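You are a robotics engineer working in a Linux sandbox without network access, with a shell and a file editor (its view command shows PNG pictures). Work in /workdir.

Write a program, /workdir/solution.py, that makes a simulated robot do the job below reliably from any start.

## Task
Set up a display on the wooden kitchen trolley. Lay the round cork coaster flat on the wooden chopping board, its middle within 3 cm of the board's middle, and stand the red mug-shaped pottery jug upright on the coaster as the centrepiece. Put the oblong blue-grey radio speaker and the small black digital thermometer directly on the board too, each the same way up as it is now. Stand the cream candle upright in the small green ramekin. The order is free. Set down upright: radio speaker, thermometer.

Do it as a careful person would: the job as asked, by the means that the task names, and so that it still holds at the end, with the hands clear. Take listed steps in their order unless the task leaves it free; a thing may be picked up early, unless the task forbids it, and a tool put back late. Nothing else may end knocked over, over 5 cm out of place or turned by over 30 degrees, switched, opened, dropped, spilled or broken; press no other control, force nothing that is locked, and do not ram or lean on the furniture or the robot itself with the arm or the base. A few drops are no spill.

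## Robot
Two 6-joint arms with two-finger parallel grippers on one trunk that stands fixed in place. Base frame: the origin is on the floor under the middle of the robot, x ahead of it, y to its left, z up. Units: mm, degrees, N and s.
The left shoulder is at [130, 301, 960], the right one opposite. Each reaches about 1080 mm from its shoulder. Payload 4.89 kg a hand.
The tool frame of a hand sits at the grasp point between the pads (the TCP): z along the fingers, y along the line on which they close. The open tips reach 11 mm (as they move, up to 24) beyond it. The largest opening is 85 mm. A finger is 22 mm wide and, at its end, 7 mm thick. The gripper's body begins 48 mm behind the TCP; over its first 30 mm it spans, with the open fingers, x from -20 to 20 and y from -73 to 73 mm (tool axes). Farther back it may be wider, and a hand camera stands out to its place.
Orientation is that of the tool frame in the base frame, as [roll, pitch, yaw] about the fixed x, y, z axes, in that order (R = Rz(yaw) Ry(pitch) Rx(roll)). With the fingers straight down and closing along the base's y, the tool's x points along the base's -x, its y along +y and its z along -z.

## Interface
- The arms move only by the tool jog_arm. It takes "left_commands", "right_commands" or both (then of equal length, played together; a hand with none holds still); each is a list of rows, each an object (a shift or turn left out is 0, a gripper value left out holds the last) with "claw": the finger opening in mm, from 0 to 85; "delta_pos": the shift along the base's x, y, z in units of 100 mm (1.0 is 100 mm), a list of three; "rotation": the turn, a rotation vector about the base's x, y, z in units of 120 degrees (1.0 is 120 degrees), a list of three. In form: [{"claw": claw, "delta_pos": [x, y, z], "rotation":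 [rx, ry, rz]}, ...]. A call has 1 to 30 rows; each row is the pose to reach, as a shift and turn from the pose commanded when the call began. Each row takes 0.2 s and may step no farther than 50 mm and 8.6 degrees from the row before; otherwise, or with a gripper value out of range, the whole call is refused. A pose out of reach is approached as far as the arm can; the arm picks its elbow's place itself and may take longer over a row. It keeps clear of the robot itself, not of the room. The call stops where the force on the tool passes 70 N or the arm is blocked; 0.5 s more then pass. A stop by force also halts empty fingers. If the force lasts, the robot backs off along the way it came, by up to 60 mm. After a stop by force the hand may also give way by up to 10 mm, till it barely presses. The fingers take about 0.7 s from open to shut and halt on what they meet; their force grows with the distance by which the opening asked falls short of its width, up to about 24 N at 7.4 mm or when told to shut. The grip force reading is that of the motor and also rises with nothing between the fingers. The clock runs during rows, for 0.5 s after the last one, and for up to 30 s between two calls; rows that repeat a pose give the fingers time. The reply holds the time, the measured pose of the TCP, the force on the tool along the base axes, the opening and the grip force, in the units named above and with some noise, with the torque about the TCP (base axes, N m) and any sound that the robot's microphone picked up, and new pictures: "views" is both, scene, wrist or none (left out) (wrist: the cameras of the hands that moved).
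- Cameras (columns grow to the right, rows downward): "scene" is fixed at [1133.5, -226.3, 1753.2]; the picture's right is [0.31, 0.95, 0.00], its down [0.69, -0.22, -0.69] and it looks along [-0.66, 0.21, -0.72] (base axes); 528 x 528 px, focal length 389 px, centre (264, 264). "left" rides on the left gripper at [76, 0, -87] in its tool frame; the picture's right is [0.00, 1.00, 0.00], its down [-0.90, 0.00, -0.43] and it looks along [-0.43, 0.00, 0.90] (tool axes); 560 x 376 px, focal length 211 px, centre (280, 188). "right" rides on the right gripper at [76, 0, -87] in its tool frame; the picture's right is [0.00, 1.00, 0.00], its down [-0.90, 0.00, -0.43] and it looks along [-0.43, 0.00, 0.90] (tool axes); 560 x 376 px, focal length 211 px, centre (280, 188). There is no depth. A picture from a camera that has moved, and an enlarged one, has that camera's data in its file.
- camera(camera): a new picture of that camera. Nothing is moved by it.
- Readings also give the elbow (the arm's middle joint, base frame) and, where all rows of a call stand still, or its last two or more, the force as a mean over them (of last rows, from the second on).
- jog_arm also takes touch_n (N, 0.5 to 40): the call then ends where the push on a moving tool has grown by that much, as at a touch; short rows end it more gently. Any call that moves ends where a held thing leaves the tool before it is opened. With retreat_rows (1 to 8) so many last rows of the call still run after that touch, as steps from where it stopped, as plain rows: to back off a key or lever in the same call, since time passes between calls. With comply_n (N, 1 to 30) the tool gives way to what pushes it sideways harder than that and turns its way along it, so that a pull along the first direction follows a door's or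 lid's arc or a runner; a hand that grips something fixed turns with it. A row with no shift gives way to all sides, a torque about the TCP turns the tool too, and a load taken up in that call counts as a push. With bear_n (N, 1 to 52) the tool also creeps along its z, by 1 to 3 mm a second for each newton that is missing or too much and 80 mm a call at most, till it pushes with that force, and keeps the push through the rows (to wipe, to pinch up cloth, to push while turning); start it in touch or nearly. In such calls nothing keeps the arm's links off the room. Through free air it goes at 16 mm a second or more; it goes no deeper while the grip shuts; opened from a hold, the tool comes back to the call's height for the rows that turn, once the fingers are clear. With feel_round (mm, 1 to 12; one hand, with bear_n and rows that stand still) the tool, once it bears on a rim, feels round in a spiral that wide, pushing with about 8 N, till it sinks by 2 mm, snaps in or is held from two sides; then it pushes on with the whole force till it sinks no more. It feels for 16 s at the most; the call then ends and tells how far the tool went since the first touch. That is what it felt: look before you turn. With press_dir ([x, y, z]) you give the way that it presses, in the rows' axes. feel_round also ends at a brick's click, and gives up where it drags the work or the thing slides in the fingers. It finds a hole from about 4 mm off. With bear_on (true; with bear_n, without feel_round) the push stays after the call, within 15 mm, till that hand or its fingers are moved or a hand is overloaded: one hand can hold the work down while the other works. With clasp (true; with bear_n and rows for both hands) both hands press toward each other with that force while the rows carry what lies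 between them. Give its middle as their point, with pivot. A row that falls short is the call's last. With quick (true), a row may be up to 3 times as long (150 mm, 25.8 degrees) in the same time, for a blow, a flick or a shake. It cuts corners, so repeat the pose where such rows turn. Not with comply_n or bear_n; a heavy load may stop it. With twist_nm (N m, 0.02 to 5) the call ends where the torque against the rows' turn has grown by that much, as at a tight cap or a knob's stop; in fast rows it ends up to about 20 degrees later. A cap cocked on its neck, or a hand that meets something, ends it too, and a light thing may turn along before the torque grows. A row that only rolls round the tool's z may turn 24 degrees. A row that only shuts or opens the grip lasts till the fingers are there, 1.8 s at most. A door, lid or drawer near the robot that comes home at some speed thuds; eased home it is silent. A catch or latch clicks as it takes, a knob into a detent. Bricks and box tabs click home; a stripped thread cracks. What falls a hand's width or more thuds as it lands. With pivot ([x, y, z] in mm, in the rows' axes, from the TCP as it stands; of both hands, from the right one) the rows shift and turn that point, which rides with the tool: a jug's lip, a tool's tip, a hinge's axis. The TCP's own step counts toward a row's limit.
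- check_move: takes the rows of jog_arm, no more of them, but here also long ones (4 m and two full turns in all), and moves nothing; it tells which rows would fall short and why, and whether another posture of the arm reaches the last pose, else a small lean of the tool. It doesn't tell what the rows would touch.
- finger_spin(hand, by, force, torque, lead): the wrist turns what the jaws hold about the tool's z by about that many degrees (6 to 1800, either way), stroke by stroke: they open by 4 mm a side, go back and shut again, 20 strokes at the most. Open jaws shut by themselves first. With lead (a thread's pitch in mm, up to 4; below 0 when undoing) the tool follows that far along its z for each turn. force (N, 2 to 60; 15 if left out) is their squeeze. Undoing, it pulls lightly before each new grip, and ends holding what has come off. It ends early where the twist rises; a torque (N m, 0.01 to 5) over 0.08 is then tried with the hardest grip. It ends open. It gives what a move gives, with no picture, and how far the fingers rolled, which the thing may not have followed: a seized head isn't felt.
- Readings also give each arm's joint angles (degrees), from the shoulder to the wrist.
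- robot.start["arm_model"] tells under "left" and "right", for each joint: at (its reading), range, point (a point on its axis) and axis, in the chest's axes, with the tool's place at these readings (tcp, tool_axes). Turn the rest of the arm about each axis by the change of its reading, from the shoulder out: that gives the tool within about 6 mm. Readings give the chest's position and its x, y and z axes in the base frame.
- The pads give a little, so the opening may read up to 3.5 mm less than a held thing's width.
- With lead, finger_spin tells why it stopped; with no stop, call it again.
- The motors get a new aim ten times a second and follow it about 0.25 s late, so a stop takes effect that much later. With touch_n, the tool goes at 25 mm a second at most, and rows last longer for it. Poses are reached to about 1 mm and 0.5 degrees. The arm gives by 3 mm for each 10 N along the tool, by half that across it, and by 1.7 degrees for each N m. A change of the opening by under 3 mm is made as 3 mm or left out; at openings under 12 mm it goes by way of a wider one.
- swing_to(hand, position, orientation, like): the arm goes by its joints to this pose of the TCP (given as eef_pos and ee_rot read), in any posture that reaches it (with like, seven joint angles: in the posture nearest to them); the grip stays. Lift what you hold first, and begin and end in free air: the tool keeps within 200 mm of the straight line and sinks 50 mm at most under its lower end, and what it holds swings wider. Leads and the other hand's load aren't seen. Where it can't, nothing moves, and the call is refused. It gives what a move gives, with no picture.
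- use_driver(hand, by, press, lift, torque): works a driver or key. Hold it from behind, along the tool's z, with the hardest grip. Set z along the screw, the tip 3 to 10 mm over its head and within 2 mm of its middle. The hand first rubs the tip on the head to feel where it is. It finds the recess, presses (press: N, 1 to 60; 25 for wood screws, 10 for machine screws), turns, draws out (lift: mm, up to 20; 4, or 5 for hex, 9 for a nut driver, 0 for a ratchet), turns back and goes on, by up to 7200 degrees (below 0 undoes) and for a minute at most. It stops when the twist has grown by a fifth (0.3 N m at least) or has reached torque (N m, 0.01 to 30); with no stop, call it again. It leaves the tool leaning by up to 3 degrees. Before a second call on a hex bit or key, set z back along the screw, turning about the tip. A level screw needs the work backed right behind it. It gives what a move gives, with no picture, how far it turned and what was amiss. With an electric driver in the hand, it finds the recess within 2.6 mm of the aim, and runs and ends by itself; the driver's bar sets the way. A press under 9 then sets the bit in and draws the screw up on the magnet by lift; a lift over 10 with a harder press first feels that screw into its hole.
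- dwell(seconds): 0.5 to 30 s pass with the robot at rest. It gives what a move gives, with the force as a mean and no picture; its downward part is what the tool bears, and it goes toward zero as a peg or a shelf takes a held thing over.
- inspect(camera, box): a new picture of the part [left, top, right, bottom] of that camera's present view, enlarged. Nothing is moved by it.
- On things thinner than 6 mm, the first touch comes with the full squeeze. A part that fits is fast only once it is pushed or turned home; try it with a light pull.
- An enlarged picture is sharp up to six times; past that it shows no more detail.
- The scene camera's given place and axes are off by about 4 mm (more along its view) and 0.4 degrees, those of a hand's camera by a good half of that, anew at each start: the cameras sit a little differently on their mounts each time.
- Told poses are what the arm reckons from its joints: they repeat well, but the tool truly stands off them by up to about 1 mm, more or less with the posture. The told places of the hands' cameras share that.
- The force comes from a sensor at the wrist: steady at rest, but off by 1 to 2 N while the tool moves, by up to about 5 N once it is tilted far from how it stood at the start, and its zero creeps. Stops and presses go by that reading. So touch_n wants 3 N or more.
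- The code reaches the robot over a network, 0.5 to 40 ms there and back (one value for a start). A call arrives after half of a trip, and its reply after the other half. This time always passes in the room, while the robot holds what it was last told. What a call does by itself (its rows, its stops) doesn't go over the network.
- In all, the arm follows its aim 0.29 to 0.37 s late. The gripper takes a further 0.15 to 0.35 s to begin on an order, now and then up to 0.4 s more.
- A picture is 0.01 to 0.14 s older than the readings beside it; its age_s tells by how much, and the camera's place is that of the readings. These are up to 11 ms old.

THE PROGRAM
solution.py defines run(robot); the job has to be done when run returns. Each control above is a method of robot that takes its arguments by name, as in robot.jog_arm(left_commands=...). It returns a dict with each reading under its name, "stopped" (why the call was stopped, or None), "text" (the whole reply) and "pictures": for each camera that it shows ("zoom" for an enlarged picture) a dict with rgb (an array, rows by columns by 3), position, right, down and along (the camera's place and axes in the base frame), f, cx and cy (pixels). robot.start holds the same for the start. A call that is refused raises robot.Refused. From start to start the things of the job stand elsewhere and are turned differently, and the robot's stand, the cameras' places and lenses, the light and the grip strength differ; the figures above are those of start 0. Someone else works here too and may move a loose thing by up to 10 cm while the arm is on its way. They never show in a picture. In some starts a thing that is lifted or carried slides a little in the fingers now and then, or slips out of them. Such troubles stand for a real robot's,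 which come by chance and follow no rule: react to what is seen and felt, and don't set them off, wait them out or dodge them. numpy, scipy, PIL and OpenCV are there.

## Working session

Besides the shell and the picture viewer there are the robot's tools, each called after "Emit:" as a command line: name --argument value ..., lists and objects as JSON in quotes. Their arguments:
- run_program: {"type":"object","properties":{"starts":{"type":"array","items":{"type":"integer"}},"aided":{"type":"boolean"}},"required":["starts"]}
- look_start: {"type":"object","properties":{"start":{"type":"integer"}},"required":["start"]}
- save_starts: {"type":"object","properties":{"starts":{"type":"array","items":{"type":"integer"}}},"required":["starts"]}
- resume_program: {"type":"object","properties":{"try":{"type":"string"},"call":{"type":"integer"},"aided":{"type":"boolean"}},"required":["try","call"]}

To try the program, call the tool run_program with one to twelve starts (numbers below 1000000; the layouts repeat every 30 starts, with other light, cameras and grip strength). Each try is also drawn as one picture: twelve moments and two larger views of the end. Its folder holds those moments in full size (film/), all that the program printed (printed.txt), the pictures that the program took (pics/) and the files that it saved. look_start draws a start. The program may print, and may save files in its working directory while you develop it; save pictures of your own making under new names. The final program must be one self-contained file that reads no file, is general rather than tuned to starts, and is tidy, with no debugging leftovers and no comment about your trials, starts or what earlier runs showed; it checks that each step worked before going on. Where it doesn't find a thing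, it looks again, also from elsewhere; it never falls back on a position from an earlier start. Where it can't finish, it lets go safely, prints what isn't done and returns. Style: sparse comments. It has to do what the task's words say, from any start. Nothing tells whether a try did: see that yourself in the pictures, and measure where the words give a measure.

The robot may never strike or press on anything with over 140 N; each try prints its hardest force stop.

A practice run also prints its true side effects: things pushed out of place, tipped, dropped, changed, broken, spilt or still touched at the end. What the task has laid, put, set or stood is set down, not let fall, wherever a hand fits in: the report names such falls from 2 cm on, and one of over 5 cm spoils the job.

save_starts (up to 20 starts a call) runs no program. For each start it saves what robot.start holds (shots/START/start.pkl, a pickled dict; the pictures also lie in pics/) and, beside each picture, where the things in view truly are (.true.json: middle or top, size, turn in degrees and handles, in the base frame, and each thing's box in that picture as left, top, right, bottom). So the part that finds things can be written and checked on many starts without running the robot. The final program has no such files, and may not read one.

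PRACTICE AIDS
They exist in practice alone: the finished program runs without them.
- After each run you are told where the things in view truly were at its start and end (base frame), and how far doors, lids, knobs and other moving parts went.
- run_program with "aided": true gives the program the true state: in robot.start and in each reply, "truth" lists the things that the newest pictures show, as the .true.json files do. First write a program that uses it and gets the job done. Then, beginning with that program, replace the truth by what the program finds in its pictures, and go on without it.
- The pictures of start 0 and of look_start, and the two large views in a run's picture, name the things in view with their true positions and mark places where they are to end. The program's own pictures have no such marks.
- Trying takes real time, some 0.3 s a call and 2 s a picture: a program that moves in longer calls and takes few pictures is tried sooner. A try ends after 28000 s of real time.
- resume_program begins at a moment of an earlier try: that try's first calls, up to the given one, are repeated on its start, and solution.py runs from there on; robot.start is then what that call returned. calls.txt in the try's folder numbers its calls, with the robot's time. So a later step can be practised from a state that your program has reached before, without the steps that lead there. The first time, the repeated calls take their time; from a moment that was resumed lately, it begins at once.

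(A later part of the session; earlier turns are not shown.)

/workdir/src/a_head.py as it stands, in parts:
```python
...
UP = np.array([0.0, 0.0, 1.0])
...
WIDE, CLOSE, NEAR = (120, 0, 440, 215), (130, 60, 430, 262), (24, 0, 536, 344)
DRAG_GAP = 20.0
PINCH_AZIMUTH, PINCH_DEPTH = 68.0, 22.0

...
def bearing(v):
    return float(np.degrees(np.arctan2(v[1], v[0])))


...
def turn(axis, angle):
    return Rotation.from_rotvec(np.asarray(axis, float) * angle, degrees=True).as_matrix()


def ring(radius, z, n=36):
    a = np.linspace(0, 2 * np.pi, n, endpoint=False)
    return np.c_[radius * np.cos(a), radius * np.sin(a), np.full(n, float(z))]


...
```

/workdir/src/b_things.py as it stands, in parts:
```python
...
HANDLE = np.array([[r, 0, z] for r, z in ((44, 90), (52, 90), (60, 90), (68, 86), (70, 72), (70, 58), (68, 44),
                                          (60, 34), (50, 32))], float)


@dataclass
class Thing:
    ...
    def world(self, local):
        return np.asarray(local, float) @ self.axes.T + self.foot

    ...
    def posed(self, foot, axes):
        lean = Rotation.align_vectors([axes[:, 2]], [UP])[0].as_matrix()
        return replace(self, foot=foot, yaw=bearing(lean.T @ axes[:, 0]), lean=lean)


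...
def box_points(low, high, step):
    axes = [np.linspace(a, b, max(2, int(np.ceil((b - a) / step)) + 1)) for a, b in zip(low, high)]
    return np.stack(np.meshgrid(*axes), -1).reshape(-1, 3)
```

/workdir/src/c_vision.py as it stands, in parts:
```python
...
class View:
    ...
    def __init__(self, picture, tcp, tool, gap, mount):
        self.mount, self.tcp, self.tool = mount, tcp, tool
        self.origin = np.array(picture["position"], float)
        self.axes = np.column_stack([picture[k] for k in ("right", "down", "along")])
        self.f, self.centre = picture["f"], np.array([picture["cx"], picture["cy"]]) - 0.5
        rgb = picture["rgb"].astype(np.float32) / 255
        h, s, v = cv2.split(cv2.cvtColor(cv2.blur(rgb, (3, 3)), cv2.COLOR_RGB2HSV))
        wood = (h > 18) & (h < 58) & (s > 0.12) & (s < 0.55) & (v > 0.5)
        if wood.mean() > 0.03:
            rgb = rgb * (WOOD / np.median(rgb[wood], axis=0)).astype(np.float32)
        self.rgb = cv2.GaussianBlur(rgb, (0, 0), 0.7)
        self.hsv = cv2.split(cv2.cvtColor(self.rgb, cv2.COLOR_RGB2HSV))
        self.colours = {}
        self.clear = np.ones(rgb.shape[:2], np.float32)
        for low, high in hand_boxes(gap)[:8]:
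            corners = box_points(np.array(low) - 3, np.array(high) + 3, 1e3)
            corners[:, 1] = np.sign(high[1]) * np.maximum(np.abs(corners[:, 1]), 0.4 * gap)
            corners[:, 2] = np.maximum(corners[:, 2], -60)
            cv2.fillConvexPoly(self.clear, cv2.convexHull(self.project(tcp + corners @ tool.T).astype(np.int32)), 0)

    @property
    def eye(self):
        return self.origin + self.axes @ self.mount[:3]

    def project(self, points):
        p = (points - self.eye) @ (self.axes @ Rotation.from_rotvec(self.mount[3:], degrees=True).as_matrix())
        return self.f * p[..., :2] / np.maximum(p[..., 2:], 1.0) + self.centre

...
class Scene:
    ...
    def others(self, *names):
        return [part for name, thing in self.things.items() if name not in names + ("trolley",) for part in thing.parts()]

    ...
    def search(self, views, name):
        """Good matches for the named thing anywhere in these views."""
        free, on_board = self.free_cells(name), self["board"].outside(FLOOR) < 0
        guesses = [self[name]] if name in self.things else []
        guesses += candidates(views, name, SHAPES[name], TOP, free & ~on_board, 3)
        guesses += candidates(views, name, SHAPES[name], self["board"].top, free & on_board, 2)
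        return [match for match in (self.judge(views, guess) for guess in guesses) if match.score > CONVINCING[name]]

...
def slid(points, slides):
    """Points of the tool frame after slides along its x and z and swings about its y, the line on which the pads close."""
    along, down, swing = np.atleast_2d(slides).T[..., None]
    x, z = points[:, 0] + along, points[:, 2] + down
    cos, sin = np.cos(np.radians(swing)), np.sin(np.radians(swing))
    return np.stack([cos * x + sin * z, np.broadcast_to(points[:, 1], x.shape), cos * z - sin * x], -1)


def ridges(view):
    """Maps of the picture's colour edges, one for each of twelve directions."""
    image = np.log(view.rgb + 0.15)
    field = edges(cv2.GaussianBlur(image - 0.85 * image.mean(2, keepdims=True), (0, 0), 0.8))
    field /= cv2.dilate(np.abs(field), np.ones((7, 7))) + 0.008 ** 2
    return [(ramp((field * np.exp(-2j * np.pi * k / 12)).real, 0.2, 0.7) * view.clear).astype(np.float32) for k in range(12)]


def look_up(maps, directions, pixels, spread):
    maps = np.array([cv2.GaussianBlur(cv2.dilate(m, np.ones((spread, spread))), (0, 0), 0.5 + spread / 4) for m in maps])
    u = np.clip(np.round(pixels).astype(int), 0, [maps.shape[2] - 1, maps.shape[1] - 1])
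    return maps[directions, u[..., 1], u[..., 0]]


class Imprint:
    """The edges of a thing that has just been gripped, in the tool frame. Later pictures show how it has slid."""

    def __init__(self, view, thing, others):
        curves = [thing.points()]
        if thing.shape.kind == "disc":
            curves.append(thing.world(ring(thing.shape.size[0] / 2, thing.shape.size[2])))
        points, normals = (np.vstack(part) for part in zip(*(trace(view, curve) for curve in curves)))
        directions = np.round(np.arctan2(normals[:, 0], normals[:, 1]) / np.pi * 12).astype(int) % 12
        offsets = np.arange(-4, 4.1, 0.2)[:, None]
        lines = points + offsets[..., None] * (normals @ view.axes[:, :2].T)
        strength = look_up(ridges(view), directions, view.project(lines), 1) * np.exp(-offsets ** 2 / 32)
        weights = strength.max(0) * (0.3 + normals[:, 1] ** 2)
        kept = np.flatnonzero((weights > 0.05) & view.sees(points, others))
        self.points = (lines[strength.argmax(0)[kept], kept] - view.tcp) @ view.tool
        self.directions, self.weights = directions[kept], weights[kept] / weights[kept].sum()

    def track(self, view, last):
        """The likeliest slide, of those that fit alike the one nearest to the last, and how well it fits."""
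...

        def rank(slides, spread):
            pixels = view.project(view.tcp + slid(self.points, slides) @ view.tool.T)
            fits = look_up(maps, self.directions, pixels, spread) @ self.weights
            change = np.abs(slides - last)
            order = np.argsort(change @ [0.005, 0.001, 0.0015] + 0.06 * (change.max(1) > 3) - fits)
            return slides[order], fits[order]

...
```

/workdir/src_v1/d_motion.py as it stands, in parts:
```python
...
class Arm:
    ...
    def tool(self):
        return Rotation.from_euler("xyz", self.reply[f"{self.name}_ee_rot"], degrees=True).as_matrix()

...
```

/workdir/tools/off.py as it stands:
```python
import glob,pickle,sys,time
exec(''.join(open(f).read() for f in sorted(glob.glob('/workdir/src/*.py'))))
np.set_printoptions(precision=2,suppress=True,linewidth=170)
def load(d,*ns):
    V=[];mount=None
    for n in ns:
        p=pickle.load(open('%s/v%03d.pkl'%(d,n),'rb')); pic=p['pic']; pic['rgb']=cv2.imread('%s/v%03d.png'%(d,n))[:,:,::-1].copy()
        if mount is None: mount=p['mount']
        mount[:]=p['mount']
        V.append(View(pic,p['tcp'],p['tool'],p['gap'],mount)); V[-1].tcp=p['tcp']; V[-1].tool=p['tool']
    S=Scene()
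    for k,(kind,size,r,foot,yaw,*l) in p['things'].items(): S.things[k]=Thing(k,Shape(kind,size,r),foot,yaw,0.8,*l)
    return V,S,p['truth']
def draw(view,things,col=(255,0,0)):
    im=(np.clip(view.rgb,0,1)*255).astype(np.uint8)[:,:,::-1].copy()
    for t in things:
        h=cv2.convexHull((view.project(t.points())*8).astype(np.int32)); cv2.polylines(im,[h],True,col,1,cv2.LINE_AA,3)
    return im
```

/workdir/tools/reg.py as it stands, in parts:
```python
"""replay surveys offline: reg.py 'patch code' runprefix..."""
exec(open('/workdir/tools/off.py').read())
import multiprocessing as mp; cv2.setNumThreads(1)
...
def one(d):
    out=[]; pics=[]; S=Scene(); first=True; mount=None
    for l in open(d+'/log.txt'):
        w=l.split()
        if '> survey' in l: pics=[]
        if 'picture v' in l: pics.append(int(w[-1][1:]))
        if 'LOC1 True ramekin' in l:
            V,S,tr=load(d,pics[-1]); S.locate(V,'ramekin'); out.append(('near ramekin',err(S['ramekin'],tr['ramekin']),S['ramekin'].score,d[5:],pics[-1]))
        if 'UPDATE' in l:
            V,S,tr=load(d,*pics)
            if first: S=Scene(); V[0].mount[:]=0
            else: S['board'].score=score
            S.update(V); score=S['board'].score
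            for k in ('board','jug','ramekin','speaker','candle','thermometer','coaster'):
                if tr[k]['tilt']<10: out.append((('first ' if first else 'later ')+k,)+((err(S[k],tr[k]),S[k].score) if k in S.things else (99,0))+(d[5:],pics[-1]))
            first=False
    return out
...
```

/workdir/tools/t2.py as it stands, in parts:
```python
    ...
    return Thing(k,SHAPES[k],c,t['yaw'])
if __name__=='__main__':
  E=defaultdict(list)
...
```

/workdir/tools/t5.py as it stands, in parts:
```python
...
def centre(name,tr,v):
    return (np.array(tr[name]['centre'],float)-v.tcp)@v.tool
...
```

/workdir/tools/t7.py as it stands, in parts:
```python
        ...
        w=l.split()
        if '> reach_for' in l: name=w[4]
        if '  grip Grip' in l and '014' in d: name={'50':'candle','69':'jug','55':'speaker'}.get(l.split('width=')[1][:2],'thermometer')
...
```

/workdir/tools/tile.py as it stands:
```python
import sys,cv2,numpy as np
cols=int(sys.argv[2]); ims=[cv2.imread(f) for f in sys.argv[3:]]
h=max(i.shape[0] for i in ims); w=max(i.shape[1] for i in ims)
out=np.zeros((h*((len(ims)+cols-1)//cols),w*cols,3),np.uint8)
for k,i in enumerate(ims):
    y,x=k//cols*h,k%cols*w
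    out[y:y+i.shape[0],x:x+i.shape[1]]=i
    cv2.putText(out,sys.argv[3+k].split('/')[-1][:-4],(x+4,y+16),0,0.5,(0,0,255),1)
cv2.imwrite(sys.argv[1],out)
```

```bash
cd /workdir && cat > tools/tr.py <<'EOF'
"""tracker regression on recorded runs: tr.py 'patch' name runs..."""
exec(open('/workdir/tools/off.py').read())
import re,os
from multiprocessing import Pool
def episodes(prefixes):
    out=[]
    for d in sorted(sum([glob.glob('/workdir/runs/%s*'%a) for a in prefixes],[])):
        L=open(d+'/log.txt').read().split('\n'); cur=None
        for i,l in enumerate(L):
            if '> take' in l: name=l.split()[-1]; cur=None; closed=False
            m=re.search(r'grip (\w+) Grip\(turn=(\S+), width=(\S+), height=(\S+), opening=(\S+)\)',l)
            if m: G=(m[1],[float(m[k]) for k in (2,3,4,5)])
            if 'jog l' in l and 'claw=0.0' in l and 'picture v' in L[i+1]+L[i+2]+L[i+3]:
                n=[int(x.split()[-1][1:]) for x in L[i+1:i+4] if 'picture v' in x][0]
                cur=dict(d=d,name=name,grip=grip0,ref=n,views=[]); out.append(cur)
            if '> reach_for' in l: grip0=G[1]
            if 'HAND' in l and cur is not None: cur['views'].append(int(l.split()[0]))
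    return out
def setup(e):
    (v,),S,tr=load(e['d'],e['ref']); t=S[e['name']]; a=v.tool[:,1]
    t=replace(t,foot=t.foot-a*(a@(t.foot-v.tcp)),yaw=bearing(v.tool[:,0])-e['grip'][0])
    return v,S,tr,t
def one(e):
    v,S,tr,t=setup(e); name=e['name']; im=Imprint(v,t,S.others(name)); last=np.zeros(3); rows=[]
    c0=(np.array(tr[name]['centre'],float)-v.tcp)@v.tool
    for n in e['views']:
        (w,),_,tr=load(e['d'],n); s,f=im.track(w,last)
        if f>=MINFIT and not (np.abs(s-last)<[4,3.5,4.5]).all(): last=s
        c=(np.array(tr[name]['centre'],float)-w.tcp)@w.tool
        err=(slid(c0[None],last)[0,0]-c)[[0,2]]
        own=t.posed(*(lambda fr:(w.tcp+w.tool@fr[0],w.tool@(fr[1:]-fr[0]).T))(slid((t.world(np.vstack([np.zeros(3),np.eye(3)]))-v.tcp)@v.tool,last)[0]))
        rows.append((n,(c-c0)[[0,2]],s,f,err,own.tilt-tr[name].get('tilt',0)))
    return rows
MINFIT=0.4;VERB=0
if __name__=='__main__':
    exec(sys.argv[1])
    E=[e for e in episodes(sys.argv[3:]) if sys.argv[2] in (e['name'],'all') and e['views']]
    with Pool(2) as p: R=p.map(one,E)
    stat={}
    for e,rows in zip(E,R):
        bad=[r for r in rows if np.linalg.norm(r[4])>5.5 or abs(r[5])>6]
        stat.setdefault(e['name'],[]).append((len(rows),len(bad),min(r[3] for r in rows)))
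        if bad:
            r=max(bad,key=lambda r:np.linalg.norm(r[4])+abs(r[5]))
            print(e['d'][14:],e['name'],e['grip'],'ref',e['ref'],'%d/%d bad; v%d true %s est %s fit %.2f err %s tilt %.0f'%(len(bad),len(rows),*r))
    for k,v in stat.items(): v=np.array(v); print(k,'episodes',len(v),'bad episodes',(v[:,1]>0).sum(),'views',v[:,0].sum(),'bad',v[:,1].sum(),'minfit %.2f'%v[:,2].min())
EOF
time python3 tools/tr.py '' all 015 016 017; python3 tools/tile.py out/a.png 2 runs/017_start30/v025.png runs/017_start30/v029.png runs/017_start30/v031.png runs/017_start30/v037.png
```

```text
015_start3 speaker [180.0, 55.0, 30.0, 78.0] ref 167 1/16 bad; v181 true [-0.06 23.97] est [ 0. 21. -1.] fit 0.79 err [ 0.29 -5.5 ] tilt -1
016_start16 speaker [180.0, 55.0, 30.0, 78.0] ref 171 5/15 bad; v195 true [-0.28  0.27] est [ 0.75  6.5  -0.75] fit 0.68 err [0.94 6.21] tilt -1
016_start23 speaker [180.0, 55.0, 30.0, 78.0] ref 105 3/14 bad; v123 true [0.1  0.29] est [0.75 6.5  0.  ] fit 0.66 err [0.65 6.21] tilt 0
016_start24 speaker [180.0, 55.0, 30.0, 78.0] ref 169 11/17 bad; v191 true [-0.87  0.63] est [ 1.5   0.75 -8.25] fit 0.65 err [ 1.71 -2.16] tilt -7
017_start26 speaker [180.0, 55.0, 30.0, 78.0] ref 176 1/15 bad; v198 true [-0.67 -0.55] est [ 0.    5.75 -1.  ] fit 0.73 err [0.51 5.51] tilt -2
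017_start27 speaker [180.0, 55.0, 30.0, 78.0] ref 194 5/15 bad; v216 true [-0.46 -0.1 ] est [  1.   -1.5 -11. ] fit 0.73 err [ 1.75 -1.26] tilt 11
017_start28 speaker [180.0, 55.0, 30.0, 78.0] ref 173 6/15 bad; v193 true [ 0.11 -0.29] est [ 0.75  5.   -1.  ] fit 0.67 err [0.49 6.16] tilt -2
017_start30 candle [105.0, 50.0, 70.0, 72.0] ref 25 11/20 bad; v35 true [-0.13 16.8 ] est [0.75 0.   0.75] fit 0.56 err [  0.13 -16.8 ] tilt 0
017_start30 speaker [180.0, 55.0, 30.0, 78.0] ref 230 3/15 bad; v256 true [0.72 0.79] est [ 0.    6.75 -1.5 ] fit 0.67 err [-0.89  5.94] tilt 1
017_start40 speaker [180.0, 55.0, 30.0, 78.0] ref 175 3/15 bad; v203 true [ 0.58 -0.41] est [ 0.75  5.   -1.  ] fit 0.67 err [0.17 6.91] tilt 0
017_start41 speaker [180.0, 55.0, 30.0, 78.0] ref 179 2/15 bad; v205 true [0.17 0.25] est [ 1.5   6.75 -0.75] fit 0.69 err [0.51 5.55] tilt -1
candle episodes 31 bad episodes 1 views 305.0 bad 11.0 minfit 0.48
thermometer episodes 32 bad episodes 0 views 567.0 bad 0.0 minfit 0.66
speaker episodes 30 bad episodes 10 views 448.0 bad 40.0 minfit 0.56
jug episodes 31 bad episodes 0 views 399.0 bad 0.0 minfit 0.70
real	3m9.275s
user	5m44.849s
sys	0m27.266s
```

View /workdir/out/a.png

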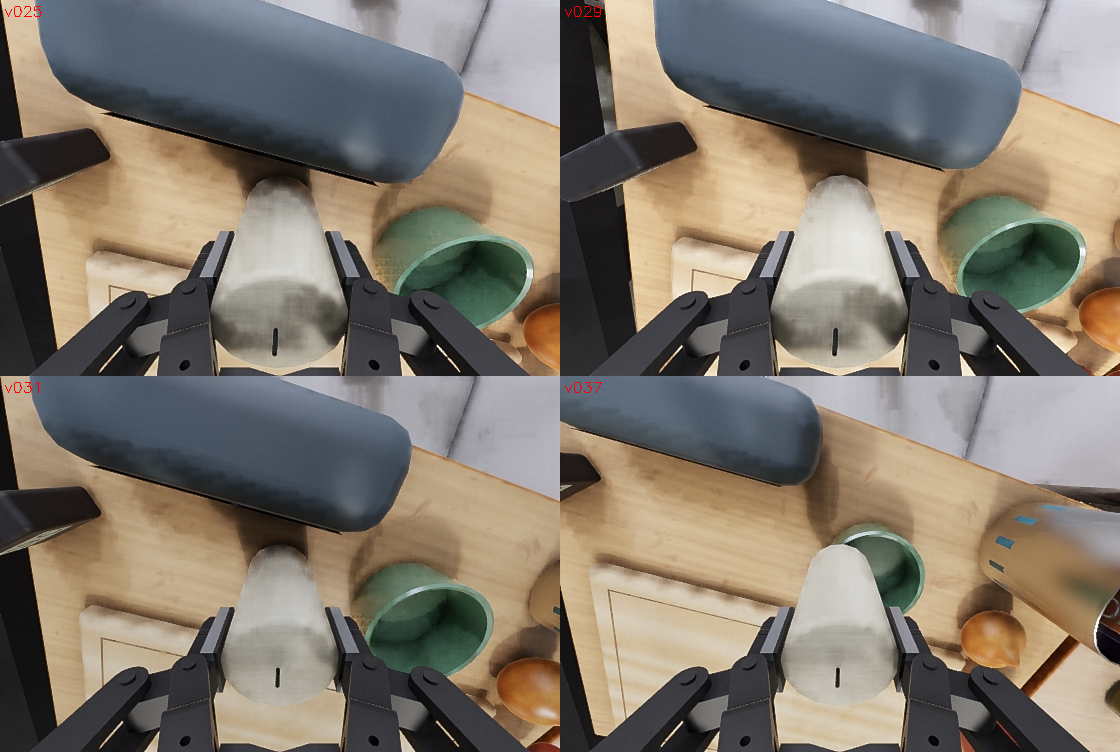

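```bash
cd /workdir && cat > tools/tv.py <<'EOF'
"""draw imprint: tv.py 'patch' run:name:view ..."""
import sys; args=sys.argv[1:]
__name__='x'; exec(open('/workdir/tools/tr.py').read()); exec(args[0]); tiles=[]
for a in args[1:]:
    d,name,n=a.split(':'); n=int(n)
    e=[e for e in episodes([d]) if e['name']==name and n in e['views'] and e['d'].endswith(d)][0]
    v,S,tr,t=setup(e); im=Imprint(v,t,S.others(name)); (w,),_,tr2=load(e['d'],n); s,f=im.track(w,np.zeros(3)); print(a,s,f)
    for view,sl in ((v,np.zeros(3)),(w,s)):
        I=(np.clip(view.rgb*(0.5+0.5*view.clear[...,None]),0,1)*255).astype(np.uint8)[:,:,::-1].copy()
        for u,k in zip(view.project(view.tcp+slid(im.points,sl)[0]@view.tool.T),im.weights/im.weights.max()):
            cv2.circle(I,(int(u[0]),int(u[1])),1+int(k>0.5),(255*(1-k),0,255*k),-1)
        tiles.append(I)
    tiles.append(cv2.cvtColor((np.max(ridges(w),0)*255).astype(np.uint8),cv2.COLOR_GRAY2BGR))
cv2.imwrite('/workdir/out/a.png',np.vstack([np.hstack(tiles[i:i+3]) for i in range(0,len(tiles),3)]))
EOF
python3 tools/tv.py '' 017_start30:candle:31 017_start27:speaker:216 017_start28:speaker:201
```

```text
017_start30:candle:31 [0.  0.  1.5] 0.5723091856121111
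017_start27:speaker:216 [  1.   -1.5 -11. ] 0.7255771273333521
017_start28:speaker:201 [ 2.5  8.5 -2.5] 0.5727587965199739
```

View /workdir/out/a.png

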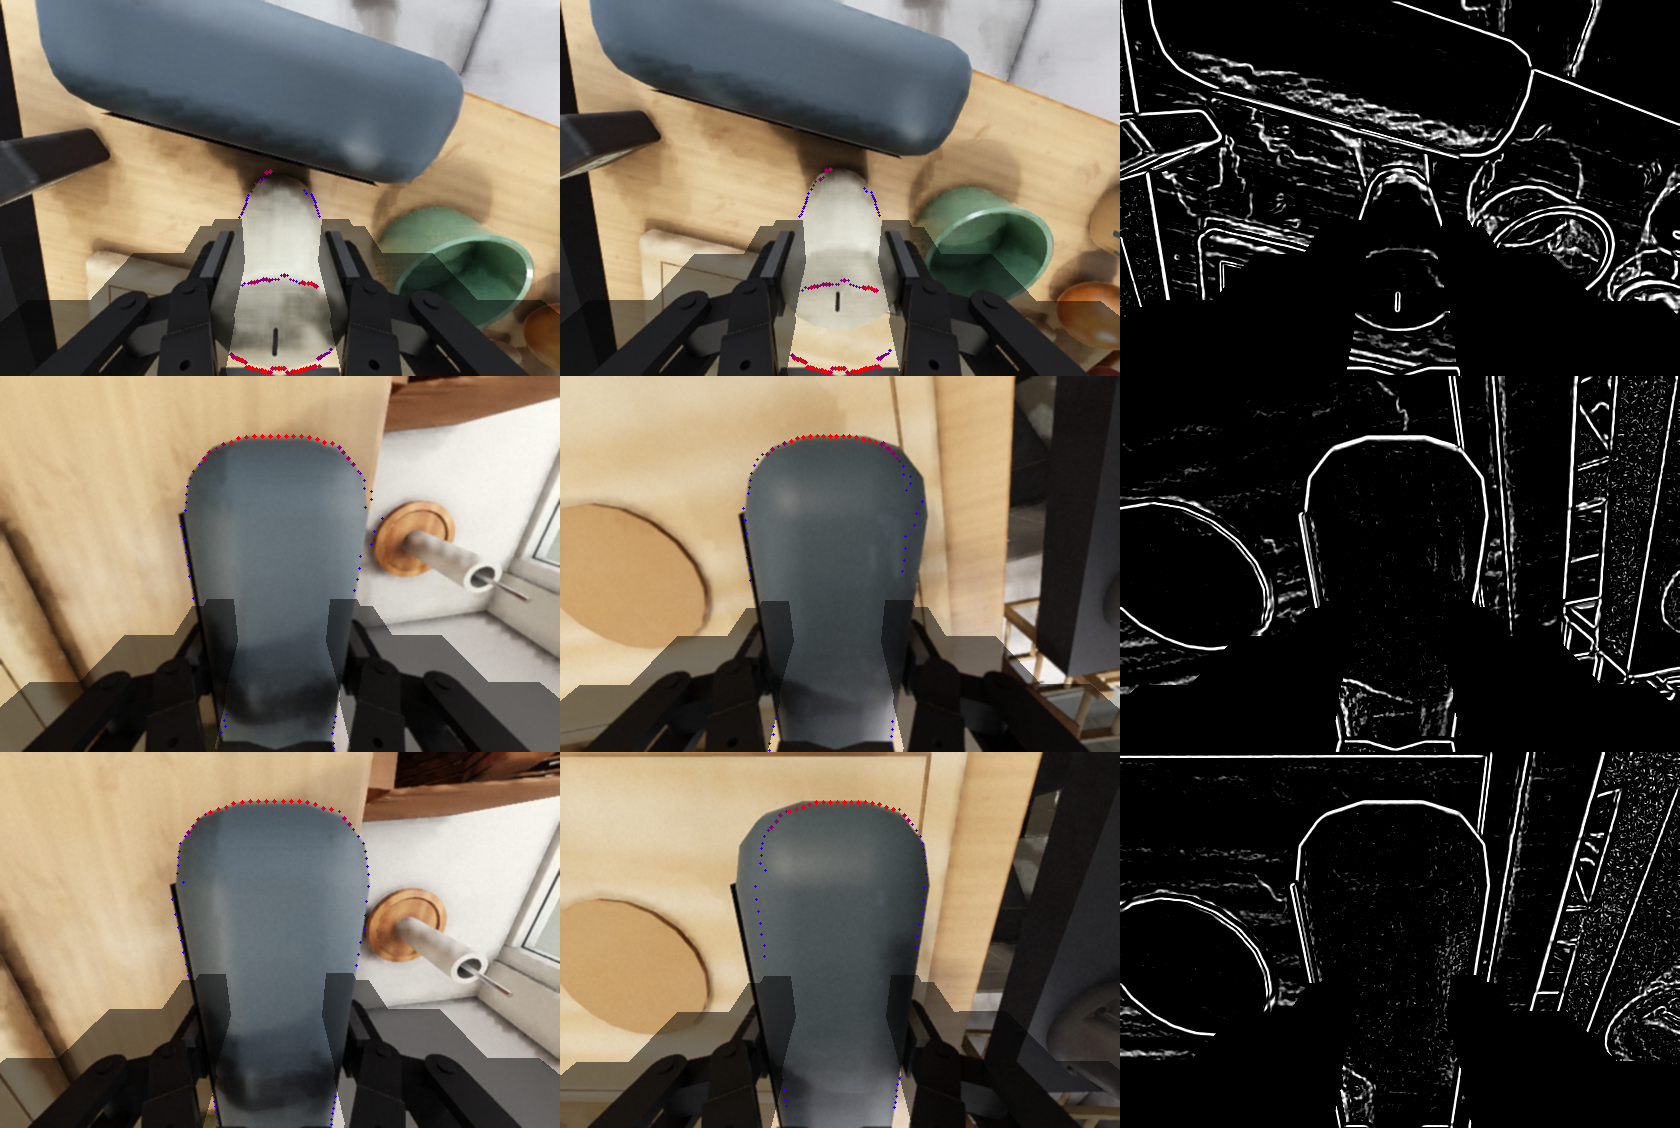

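```bash
cd /workdir && python3 - <<'EOF'
import re
p='tools/tr.py'; s=open(p).read()
s=s.replace("""            if '> take' in l: name=l.split()[-1]; cur=None; closed=False
""","""            if '/014_' in d:
                if 'REF' in l: name=l.split()[-1]; cur=dict(d=d,name=name,grip=G[1],ref=None,views=[],fresh=True); out.append(cur)
                if 'skip' in l or '  grip' in l: cur=None
                m=re.search(r'grip (\\w+) Grip\\(turn=(\\S+), width=(\\S+), height=(\\S+), opening=(\\S+)\\)',l)
                if m: G=(m[1],[float(m[k]) for k in (2,3,4,5)])
                if 'picture v' in l and cur:
                    if cur['ref'] is None: cur['ref']=int(l.split()[-1][1:])
                    else: cur['views'].append(int(l.split()[-1][1:]))
                continue
            if '> take' in l: name=l.split()[-1]; cur=None; closed=False
""")
s=s.replace("(w,),_,tr=load(e['d'],n); s,f=im.track(w,last)","(w,),_,tr=load(e['d'],n); last=last*(not e.get('fresh')); s,f=im.track(w,last)")
open(p,'w').write(s)
p='src/c_vision.py'; s=open(p).read()
old=s[s.index("def look_up("):s.index("class Imprint")]
s=s.replace(old,'''def widened(maps, spread):
    return np.array([cv2.GaussianBlur(cv2.dilate(m, np.ones((spread, spread))), (0, 0), 0.5 + spread / 4) for m in maps])


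def look_up(maps, directions, pixels):
    u = np.clip(np.round(pixels).astype(int), 0, [maps.shape[2] - 1, maps.shape[1] - 1])
    return maps[directions, u[..., 1], u[..., 0]]


''')
s=s.replace("look_up(ridges(view), directions, view.project(lines), 1)","look_up(widened(ridges(view), 1), directions, view.project(lines))")
old=s[s.index("        def rank(slides, spread):"):]
s=s.replace(old,'''        def rank(slides, wide, twists):
            """The pads give, so a long thing may also sit twisted by a little."""
            moved = (slid(self.points @ turn(UP, twist), slides) @ view.tool.T for twist in twists)
            fits = np.max([look_up(wide, self.directions, view.project(view.tcp + p)) @ self.weights for p in moved], axis=0)
            change = np.abs(slides - last)
            order = np.argsort(change @ [0.005, 0.001, 0.0015] + 0.06 * (change.max(1) > 3) - fits)
            return slides[order], fits[order]

        rough = rank(last + box_points((-20, -5, -45), (20, 45, 45), 2.5), widened(maps, 5), [0])[0][:30]
        fine = np.vstack([last, rough])[:, None] + box_points((-1.5,) * 3, (1.5,) * 3, 0.75)
        slides, fits = rank(fine.reshape(-1, 3), widened(maps, 3), self.twists)
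        return slides[0], fits[0]
''')
s=s.replace("""        self.directions, self.weights = directions[kept], weights[kept] / weights[kept].sum()
""","""        self.directions, self.weights = directions[kept], weights[kept] / weights[kept].sum()
        self.twists = np.arange(-3, 3.1, 0.75) if thing.name == "speaker" else [0]
""")
s=s.replace("""            cv2.fillConvexPoly(self.clear, cv2.convexHull(self.project(tcp + corners @ tool.T).astype(np.int32)), 0)
""","""            cv2.fillConvexPoly(self.clear, cv2.convexHull(self.project(tcp + corners @ tool.T).astype(np.int32)), 0)
        self.clear[int(self.centre[1] + PALM_SLOPE * self.f):] = 0
""")
open(p,'w').write(s)
p='src/a_head.py'; s=open(p).read()
s=s.replace("DRAG_GAP = 20.0\n","PALM_SLOPE = 0.675\nDRAG_GAP = 20.0\n")
open(p,'w').write(s)
EOF
python3 - <<'EOF'
exec(open('/workdir/tools/off.py').read())
import itertools
T=[]
for d in sorted(glob.glob('/workdir/runs/017*')):
    for l in open(d+'/log.txt'):
        if 'HAND thermometer' in l:
            n=int(l.split()[0]); (v,),S,tr=load(d,n); r=int(v.centre[1]+PALM_SLOPE*v.f)
            I=cv2.imread('%s/v%03d.png'%(d,n)); cv2.line(I,(200,r),(240,r),(0,0,255)); cv2.line(I,(320,r),(360,r),(0,0,255)); T.append(cv2.resize(I[316:,180:380],None,fx=2,fy=2)); print(d[-7:],v.f,v.centre,r,I.shape); break
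cv2.imwrite('/workdir/out/a.png',np.vstack([np.hstack(T[i:i+3]) for i in range(0,12,3)]))
EOF
```

```text
start25 230.8 [279.5 205. ] 360 (376, 560, 3)
start26 230.8 [279.5 205. ] 360 (376, 560, 3)
start27 230.8 [279.5 205. ] 360 (376, 560, 3)
start28 230.8 [279.5 205. ] 360 (376, 560, 3)
start29 230.8 [279.5 205. ] 360 (376, 560, 3)
start30 230.8 [279.5 205. ] 360 (376, 560, 3)
start35 230.8 [279.5 205. ] 360 (376, 560, 3)
start36 230.8 [279.5 205. ] 360 (376, 560, 3)
start40 230.8 [279.5 205. ] 360 (376, 560, 3)
start41 230.8 [279.5 205. ] 360 (376, 560, 3)
start42 230.8 [279.5 205. ] 360 (376, 560, 3)
start69 230.8 [279.5 205. ] 360 (376, 560, 3)
```

View /workdir/out/a.png

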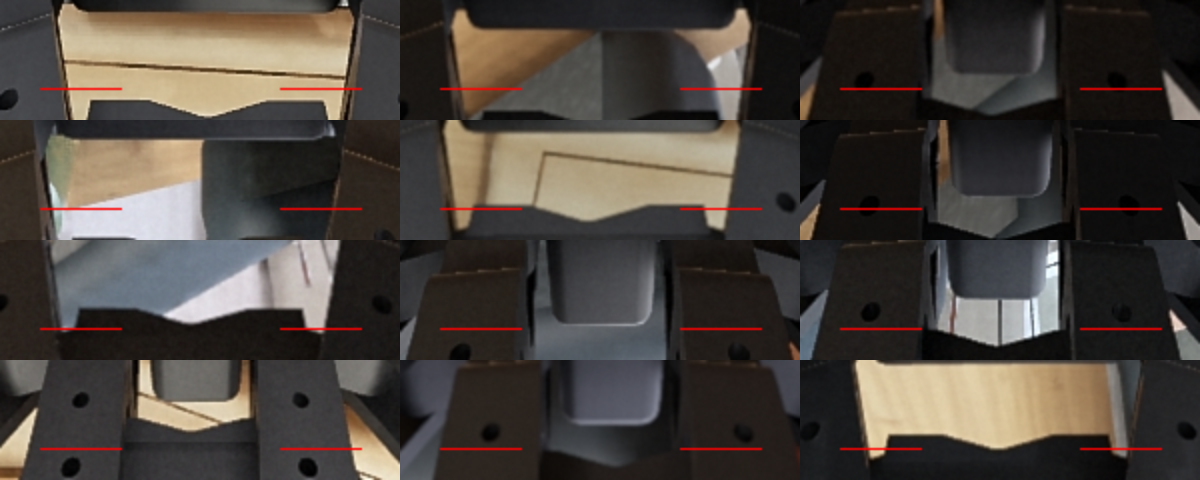

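```bash
cd /workdir && python3 - <<'EOF'
exec(open('/workdir/tools/off.py').read())
rows={25:366,26:371,27:366,28:374,29:358,30:368,35:350,40:361,41:346,42:362,69:353}
V=[]
for k in rows:
    d='/workdir/runs/017_start%d'%k
    n=[int(l.split()[0]) for l in open(d+'/log.txt') if 'HAND thermometer' in l][0]; V.append(load(d,n)[0][0])
f=lambda x:np.array([v.project(v.tcp+v.tool@[x[0],0,x[1]])[1] for v in V])-list(rows.values())
r=least_squares(f,[30,-62]); print(r.x,r.fun)
for z in (-70,-66,-62,-58):
    r=least_squares(lambda x:f([x[0],z]),[30]); print(z,r.x,r.fun)
EOF
```

```text
[ -9.69 -36.57] [-4.37  1.64  0.26 -7.72  4.72  3.19  4.57 -3.96 -0.68 -0.33  3.03]
-70 [47.61] [ -5.84  22.88   8.69   0.96   5.54  22.39  -8.93 -12.93 -27.4    1.04  -7.24]
-66 [40.71] [ -5.24  16.69   6.4   -1.53   5.45  16.74  -4.94 -10.13 -20.38   0.79  -4.24]
-62 [33.84] [ -4.91  12.53   4.79  -3.21   5.33  12.97  -2.27  -8.33 -15.32   0.56  -2.22]
-58 [26.98] [ -4.71   9.53   3.59  -4.44   5.21  10.27  -0.37  -7.08 -11.5    0.35  -0.77]
```

```bash
cd /workdir && python3 - <<'EOF'
p='src/c_vision.py'; s=open(p).read()
s=s.replace("self.clear[int(self.centre[1] + PALM_SLOPE * self.f):] = 0","self.clear[int(self.project(tcp + tool @ PALM_EDGE)[1]):] = 0")
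s=s.replace("""            curves.append(thing.world(ring(thing.shape.size[0] / 2, thing.shape.size[2])))
""","""            curves.append(thing.world(ring(thing.shape.size[0] / 2, thing.shape.size[2])))
        if thing.name == "candle":
            curves.append(thing.world(WICK))
""")
open(p,'w').write(s)
p='src/a_head.py'; s=open(p).read()
s=s.replace("PALM_SLOPE = 0.675\n","PALM_EDGE = np.array([37.0, 0.0, -62.0])\n")
open(p,'w').write(s)
p='src/b_things.py'; s=open(p).read()
s=s.replace("""(60, 34), (50, 32))], float)
""","""(60, 34), (50, 32))], float)
WICK = np.vstack([ring(1.2, 97), ring(1.2, 112)])
""")
open(p,'w').write(s)
EOF
python3 tools/tv.py '' 017_start30:candle:31 017_start27:speaker:216 017_start28:speaker:201; time python3 tools/tr.py '' all 014 015 016 017
```

```text
017_start30:candle:31 [ 0.   17.5   0.75] 0.6078295291241849
017_start27:speaker:216 [ 0.   -0.75 -1.  ] 0.8525837440219604
017_start28:speaker:201 [ 0.75 -0.75 -1.5 ] 0.7914535309818895Traceback (most recent call last):
  File "/workdir/tools/tr.py", line 46, in <module>
    E=[e for e in episodes(sys.argv[3:]) if sys.argv[2] in (e['name'],'all') and e['views']]
                  ~~~~~~~~^^^^^^^^^^^^^^
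  File "/workdir/tools/tr.py", line 11, in episodes
    if 'REF' in l: name=l.split()[-1]; cur=dict(d=d,name=name,grip=G[1],ref=None,views=[],fresh=True); out.append(cur)
                                                                   ^
UnboundLocalError: cannot access local variable 'G' where it is not associated with a value

real	0m0.400s
user	0m0.525s
sys	0m0.038s
```

View /workdir/out/a.png

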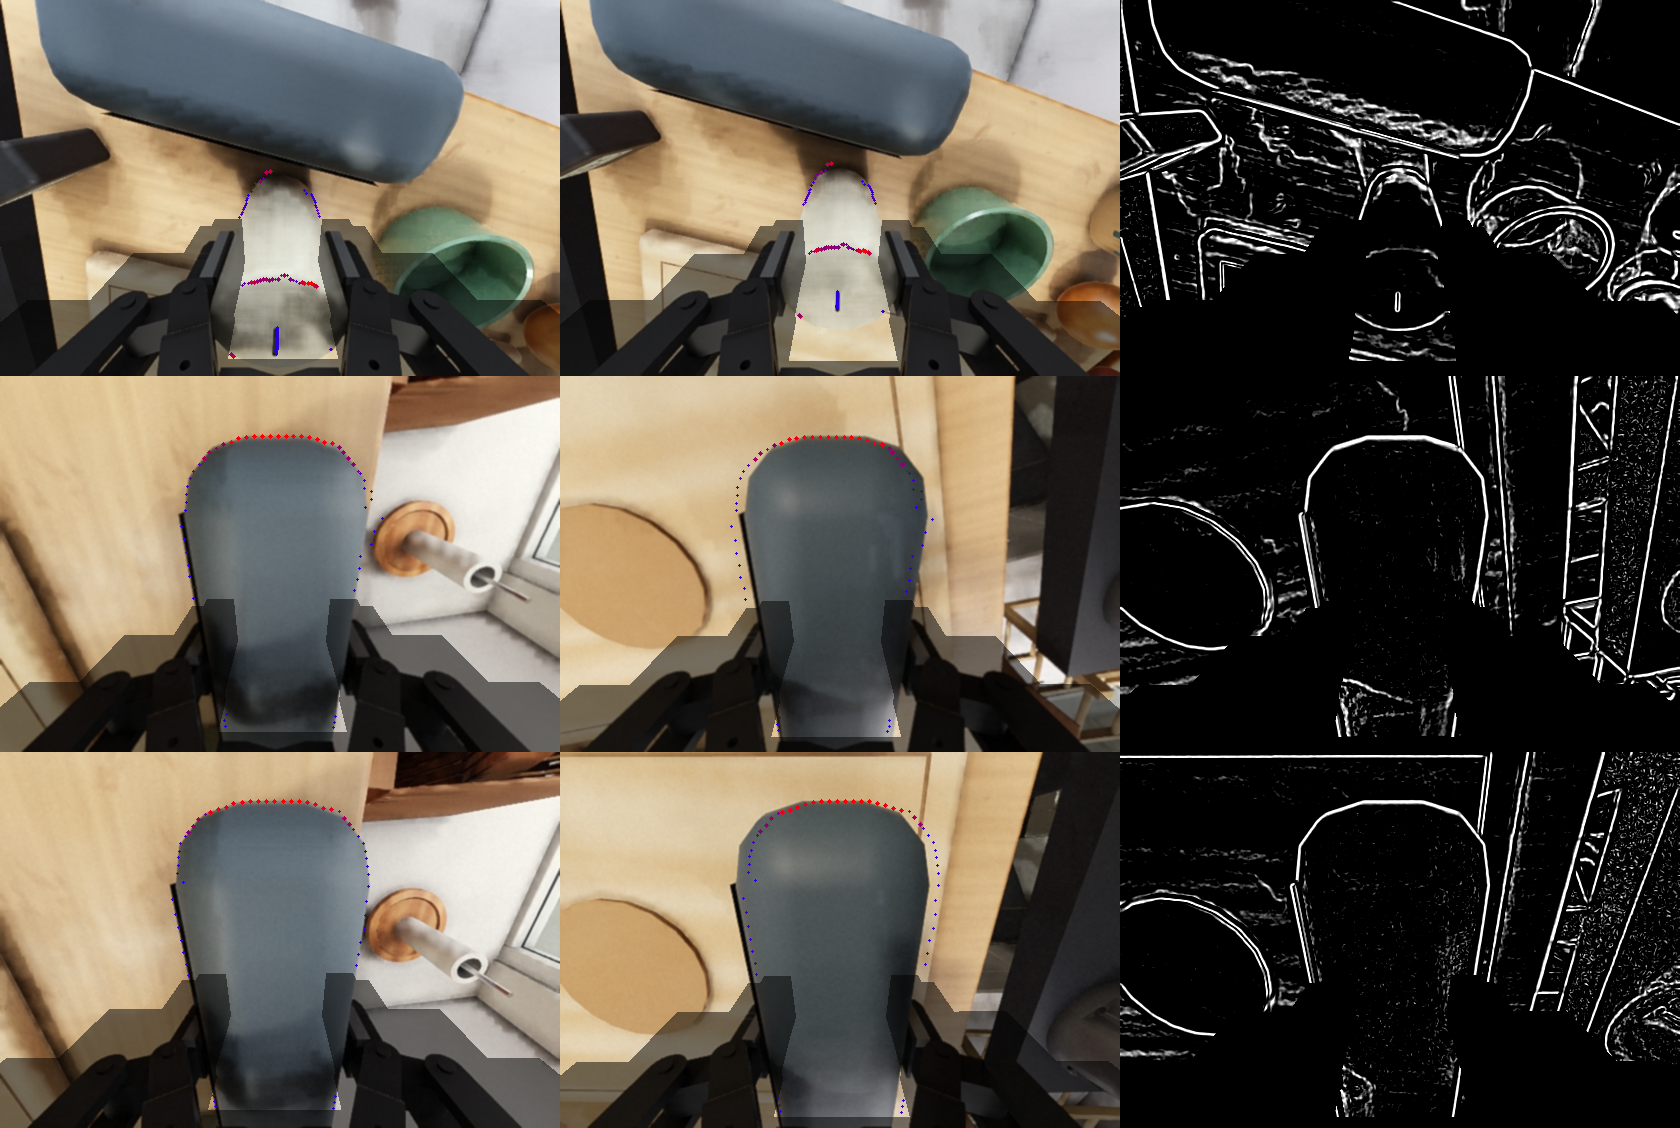

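```bash
cd /workdir && grep -m3 "grip " runs/014_start1/log.txt; ls -d runs/014*; python3 - <<'EOF'
p='/workdir/tools/tr.py'; s=open(p).read()
s=s.replace("""                m=re.search(r'grip (\\w+) Grip\\(turn=(\\S+), width=(\\S+), height=(\\S+), opening=(\\S+)\\)',l)
                if m: G=(m[1],[float(m[k]) for k in (2,3,4,5)])
                if 'picture""","""                m=re.search(r'grip (\\w+) Grip\\(turn=([^,]+), width=([^,]+), height=([^,]+), opening=([^,)]+)',l)
                if m: G=(m[1],[float(m[k]) for k in (2,3,4,5)])
                if 'picture""")
open(p,'w').write(s)
EOF
time python3 tools/tr.py '' all 014 015 016 017
```

```text
 13   23.8   grip Grip(turn=180, width=50, height=70, opening=72) goal [583.6 432.5 906. ] 0
106  170.6   grip Grip(turn=90, width=56, height=33, opening=80) goal [649.8 144.9 918. ] 96
128  205.8 TROUBLE choose_grip no room to take and place the speaker
runs/014_start1
runs/014_start3
runs/014_start5Traceback (most recent call last):
  File "/workdir/tools/tr.py", line 46, in <module>
    E=[e for e in episodes(sys.argv[3:]) if sys.argv[2] in (e['name'],'all') and e['views']]
                  ~~~~~~~~^^^^^^^^^^^^^^
  File "/workdir/tools/tr.py", line 11, in episodes
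    if 'REF' in l: name=l.split()[-1]; cur=dict(d=d,name=name,grip=G[1],ref=None,views=[],fresh=True); out.append(cur)
                                                                   ^
UnboundLocalError: cannot access local variable 'G' where it is not associated with a value

real	0m0.482s
user	0m0.567s
sys	0m0.044s
```

```bash
cd /workdir && python3 - <<'EOF'
p='/workdir/tools/tr.py'; s=open(p).read()
s=s.replace("""r'grip (\\w+) Grip\\(turn=([^,]+), width""","""r'(grip) Grip\\(turn=([^,]+), width""")
open(p,'w').write(s)
EOF
time python3 tools/tr.py '' all 014 015 016 017
```

```text
014_start3 candle [180.0, 50.0, 70.0, 72.0] ref 26 2/15 bad; v90 true [26.51  8.2 ] est [ 4.   20.75 30.  ] fit 0.57 err [-2.36  5.44] tilt 2
014_start5 candle [150.0, 50.0, 70.0, 72.0] ref 26 1/16 bad; v90 true [24.48  9.65] est [-2.5  20.   34.25] fit 0.60 err [-3.94  4.32] tilt 6
014_start5 thermometer [90.0, 56.0, 46.0, 80.0] ref 117 3/16 bad; v171 true [-15.9   13.52] est [ -0.75   8.25 -18.5 ] fit 0.81 err [ 6.59 -7.03] tilt 3
014_start5 speaker [180.0, 55.0, 30.0, 78.0] ref 208 2/16 bad; v272 true [16.13 11.18] est [ 1.75 -0.75  0.75] fit 0.21 err [-16.13 -11.18] tilt 28
014_start5 jug [45.0, 69.0, 72.0, 85.0] ref 299 2/16 bad; v353 true [-16.96  22.58] est [ -8.25  26.   -26.5 ] fit 0.71 err [-13.96   2.42] tilt 12
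015_start3 speaker [180.0, 55.0, 30.0, 78.0] ref 167 1/16 bad; v181 true [-0.06 23.97] est [ 0.   21.   -1.75] fit 0.88 err [ 0.29 -5.5 ] tilt -1
016_start16 thermometer [0.0, 22.0, 33.0, 46.0] ref 123 4/14 bad; v149 true [ 0.71 -0.91] est [-4.  5. -1.] fit 0.60 err [-5.71  8.41] tilt 0
016_start19 jug [45.0, 69.0, 72.0, 85.0] ref 269 2/13 bad; v275 true [-4.46 17.54] est [ 1.75  2.5  -2.5 ] fit 0.73 err [  4.46 -17.54] tilt 0
017_start41 thermometer [0.0, 22.0, 33.0, 46.0] ref 129 15/15 bad; v133 true [-0.35 -0.5 ] est [ 0.   10.75 -8.25] fit 0.94 err [-2.41 13.61] tilt 8
017_start41 jug [45.0, 69.0, 72.0, 85.0] ref 235 11/14 bad; v245 true [-9.69 17.24] est [-2.5  2.5 -2.5] fit 0.74 err [  9.69 -17.24] tilt -1
017_start69 speaker [180.0, 55.0, 30.0, 78.0] ref 167 13/17 bad; v177 true [-3.76 23.8 ] est [-2.5  16.75 -7.5 ] fit 0.94 err [-0.84 -7.53] tilt 7
candle episodes 34 bad episodes 2 views 352.0 bad 3.0 minfit 0.51
thermometer episodes 35 bad episodes 3 views 595.0 bad 22.0 minfit 0.60
jug episodes 34 bad episodes 3 views 420.0 bad 15.0 minfit 0.71
speaker episodes 32 bad episodes 3 views 470.0 bad 16.0 minfit 0.21
real	3m9.635s
user	5m50.422s
sys	0m22.764s
```

```bash
cd /workdir && python3 tools/tv.py '' 016_start19:jug:275 017_start41:thermometer:133 017_start69:speaker:177
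```

```text
016_start19:jug:275 [ 1.75  2.5  -2.5 ] 0.7284213377600428
017_start41:thermometer:133 [ 0.    0.   -1.75] 0.8837960481112183
017_start69:speaker:177 [-2.5  16.75 -7.5 ] 0.9350441657525492
```

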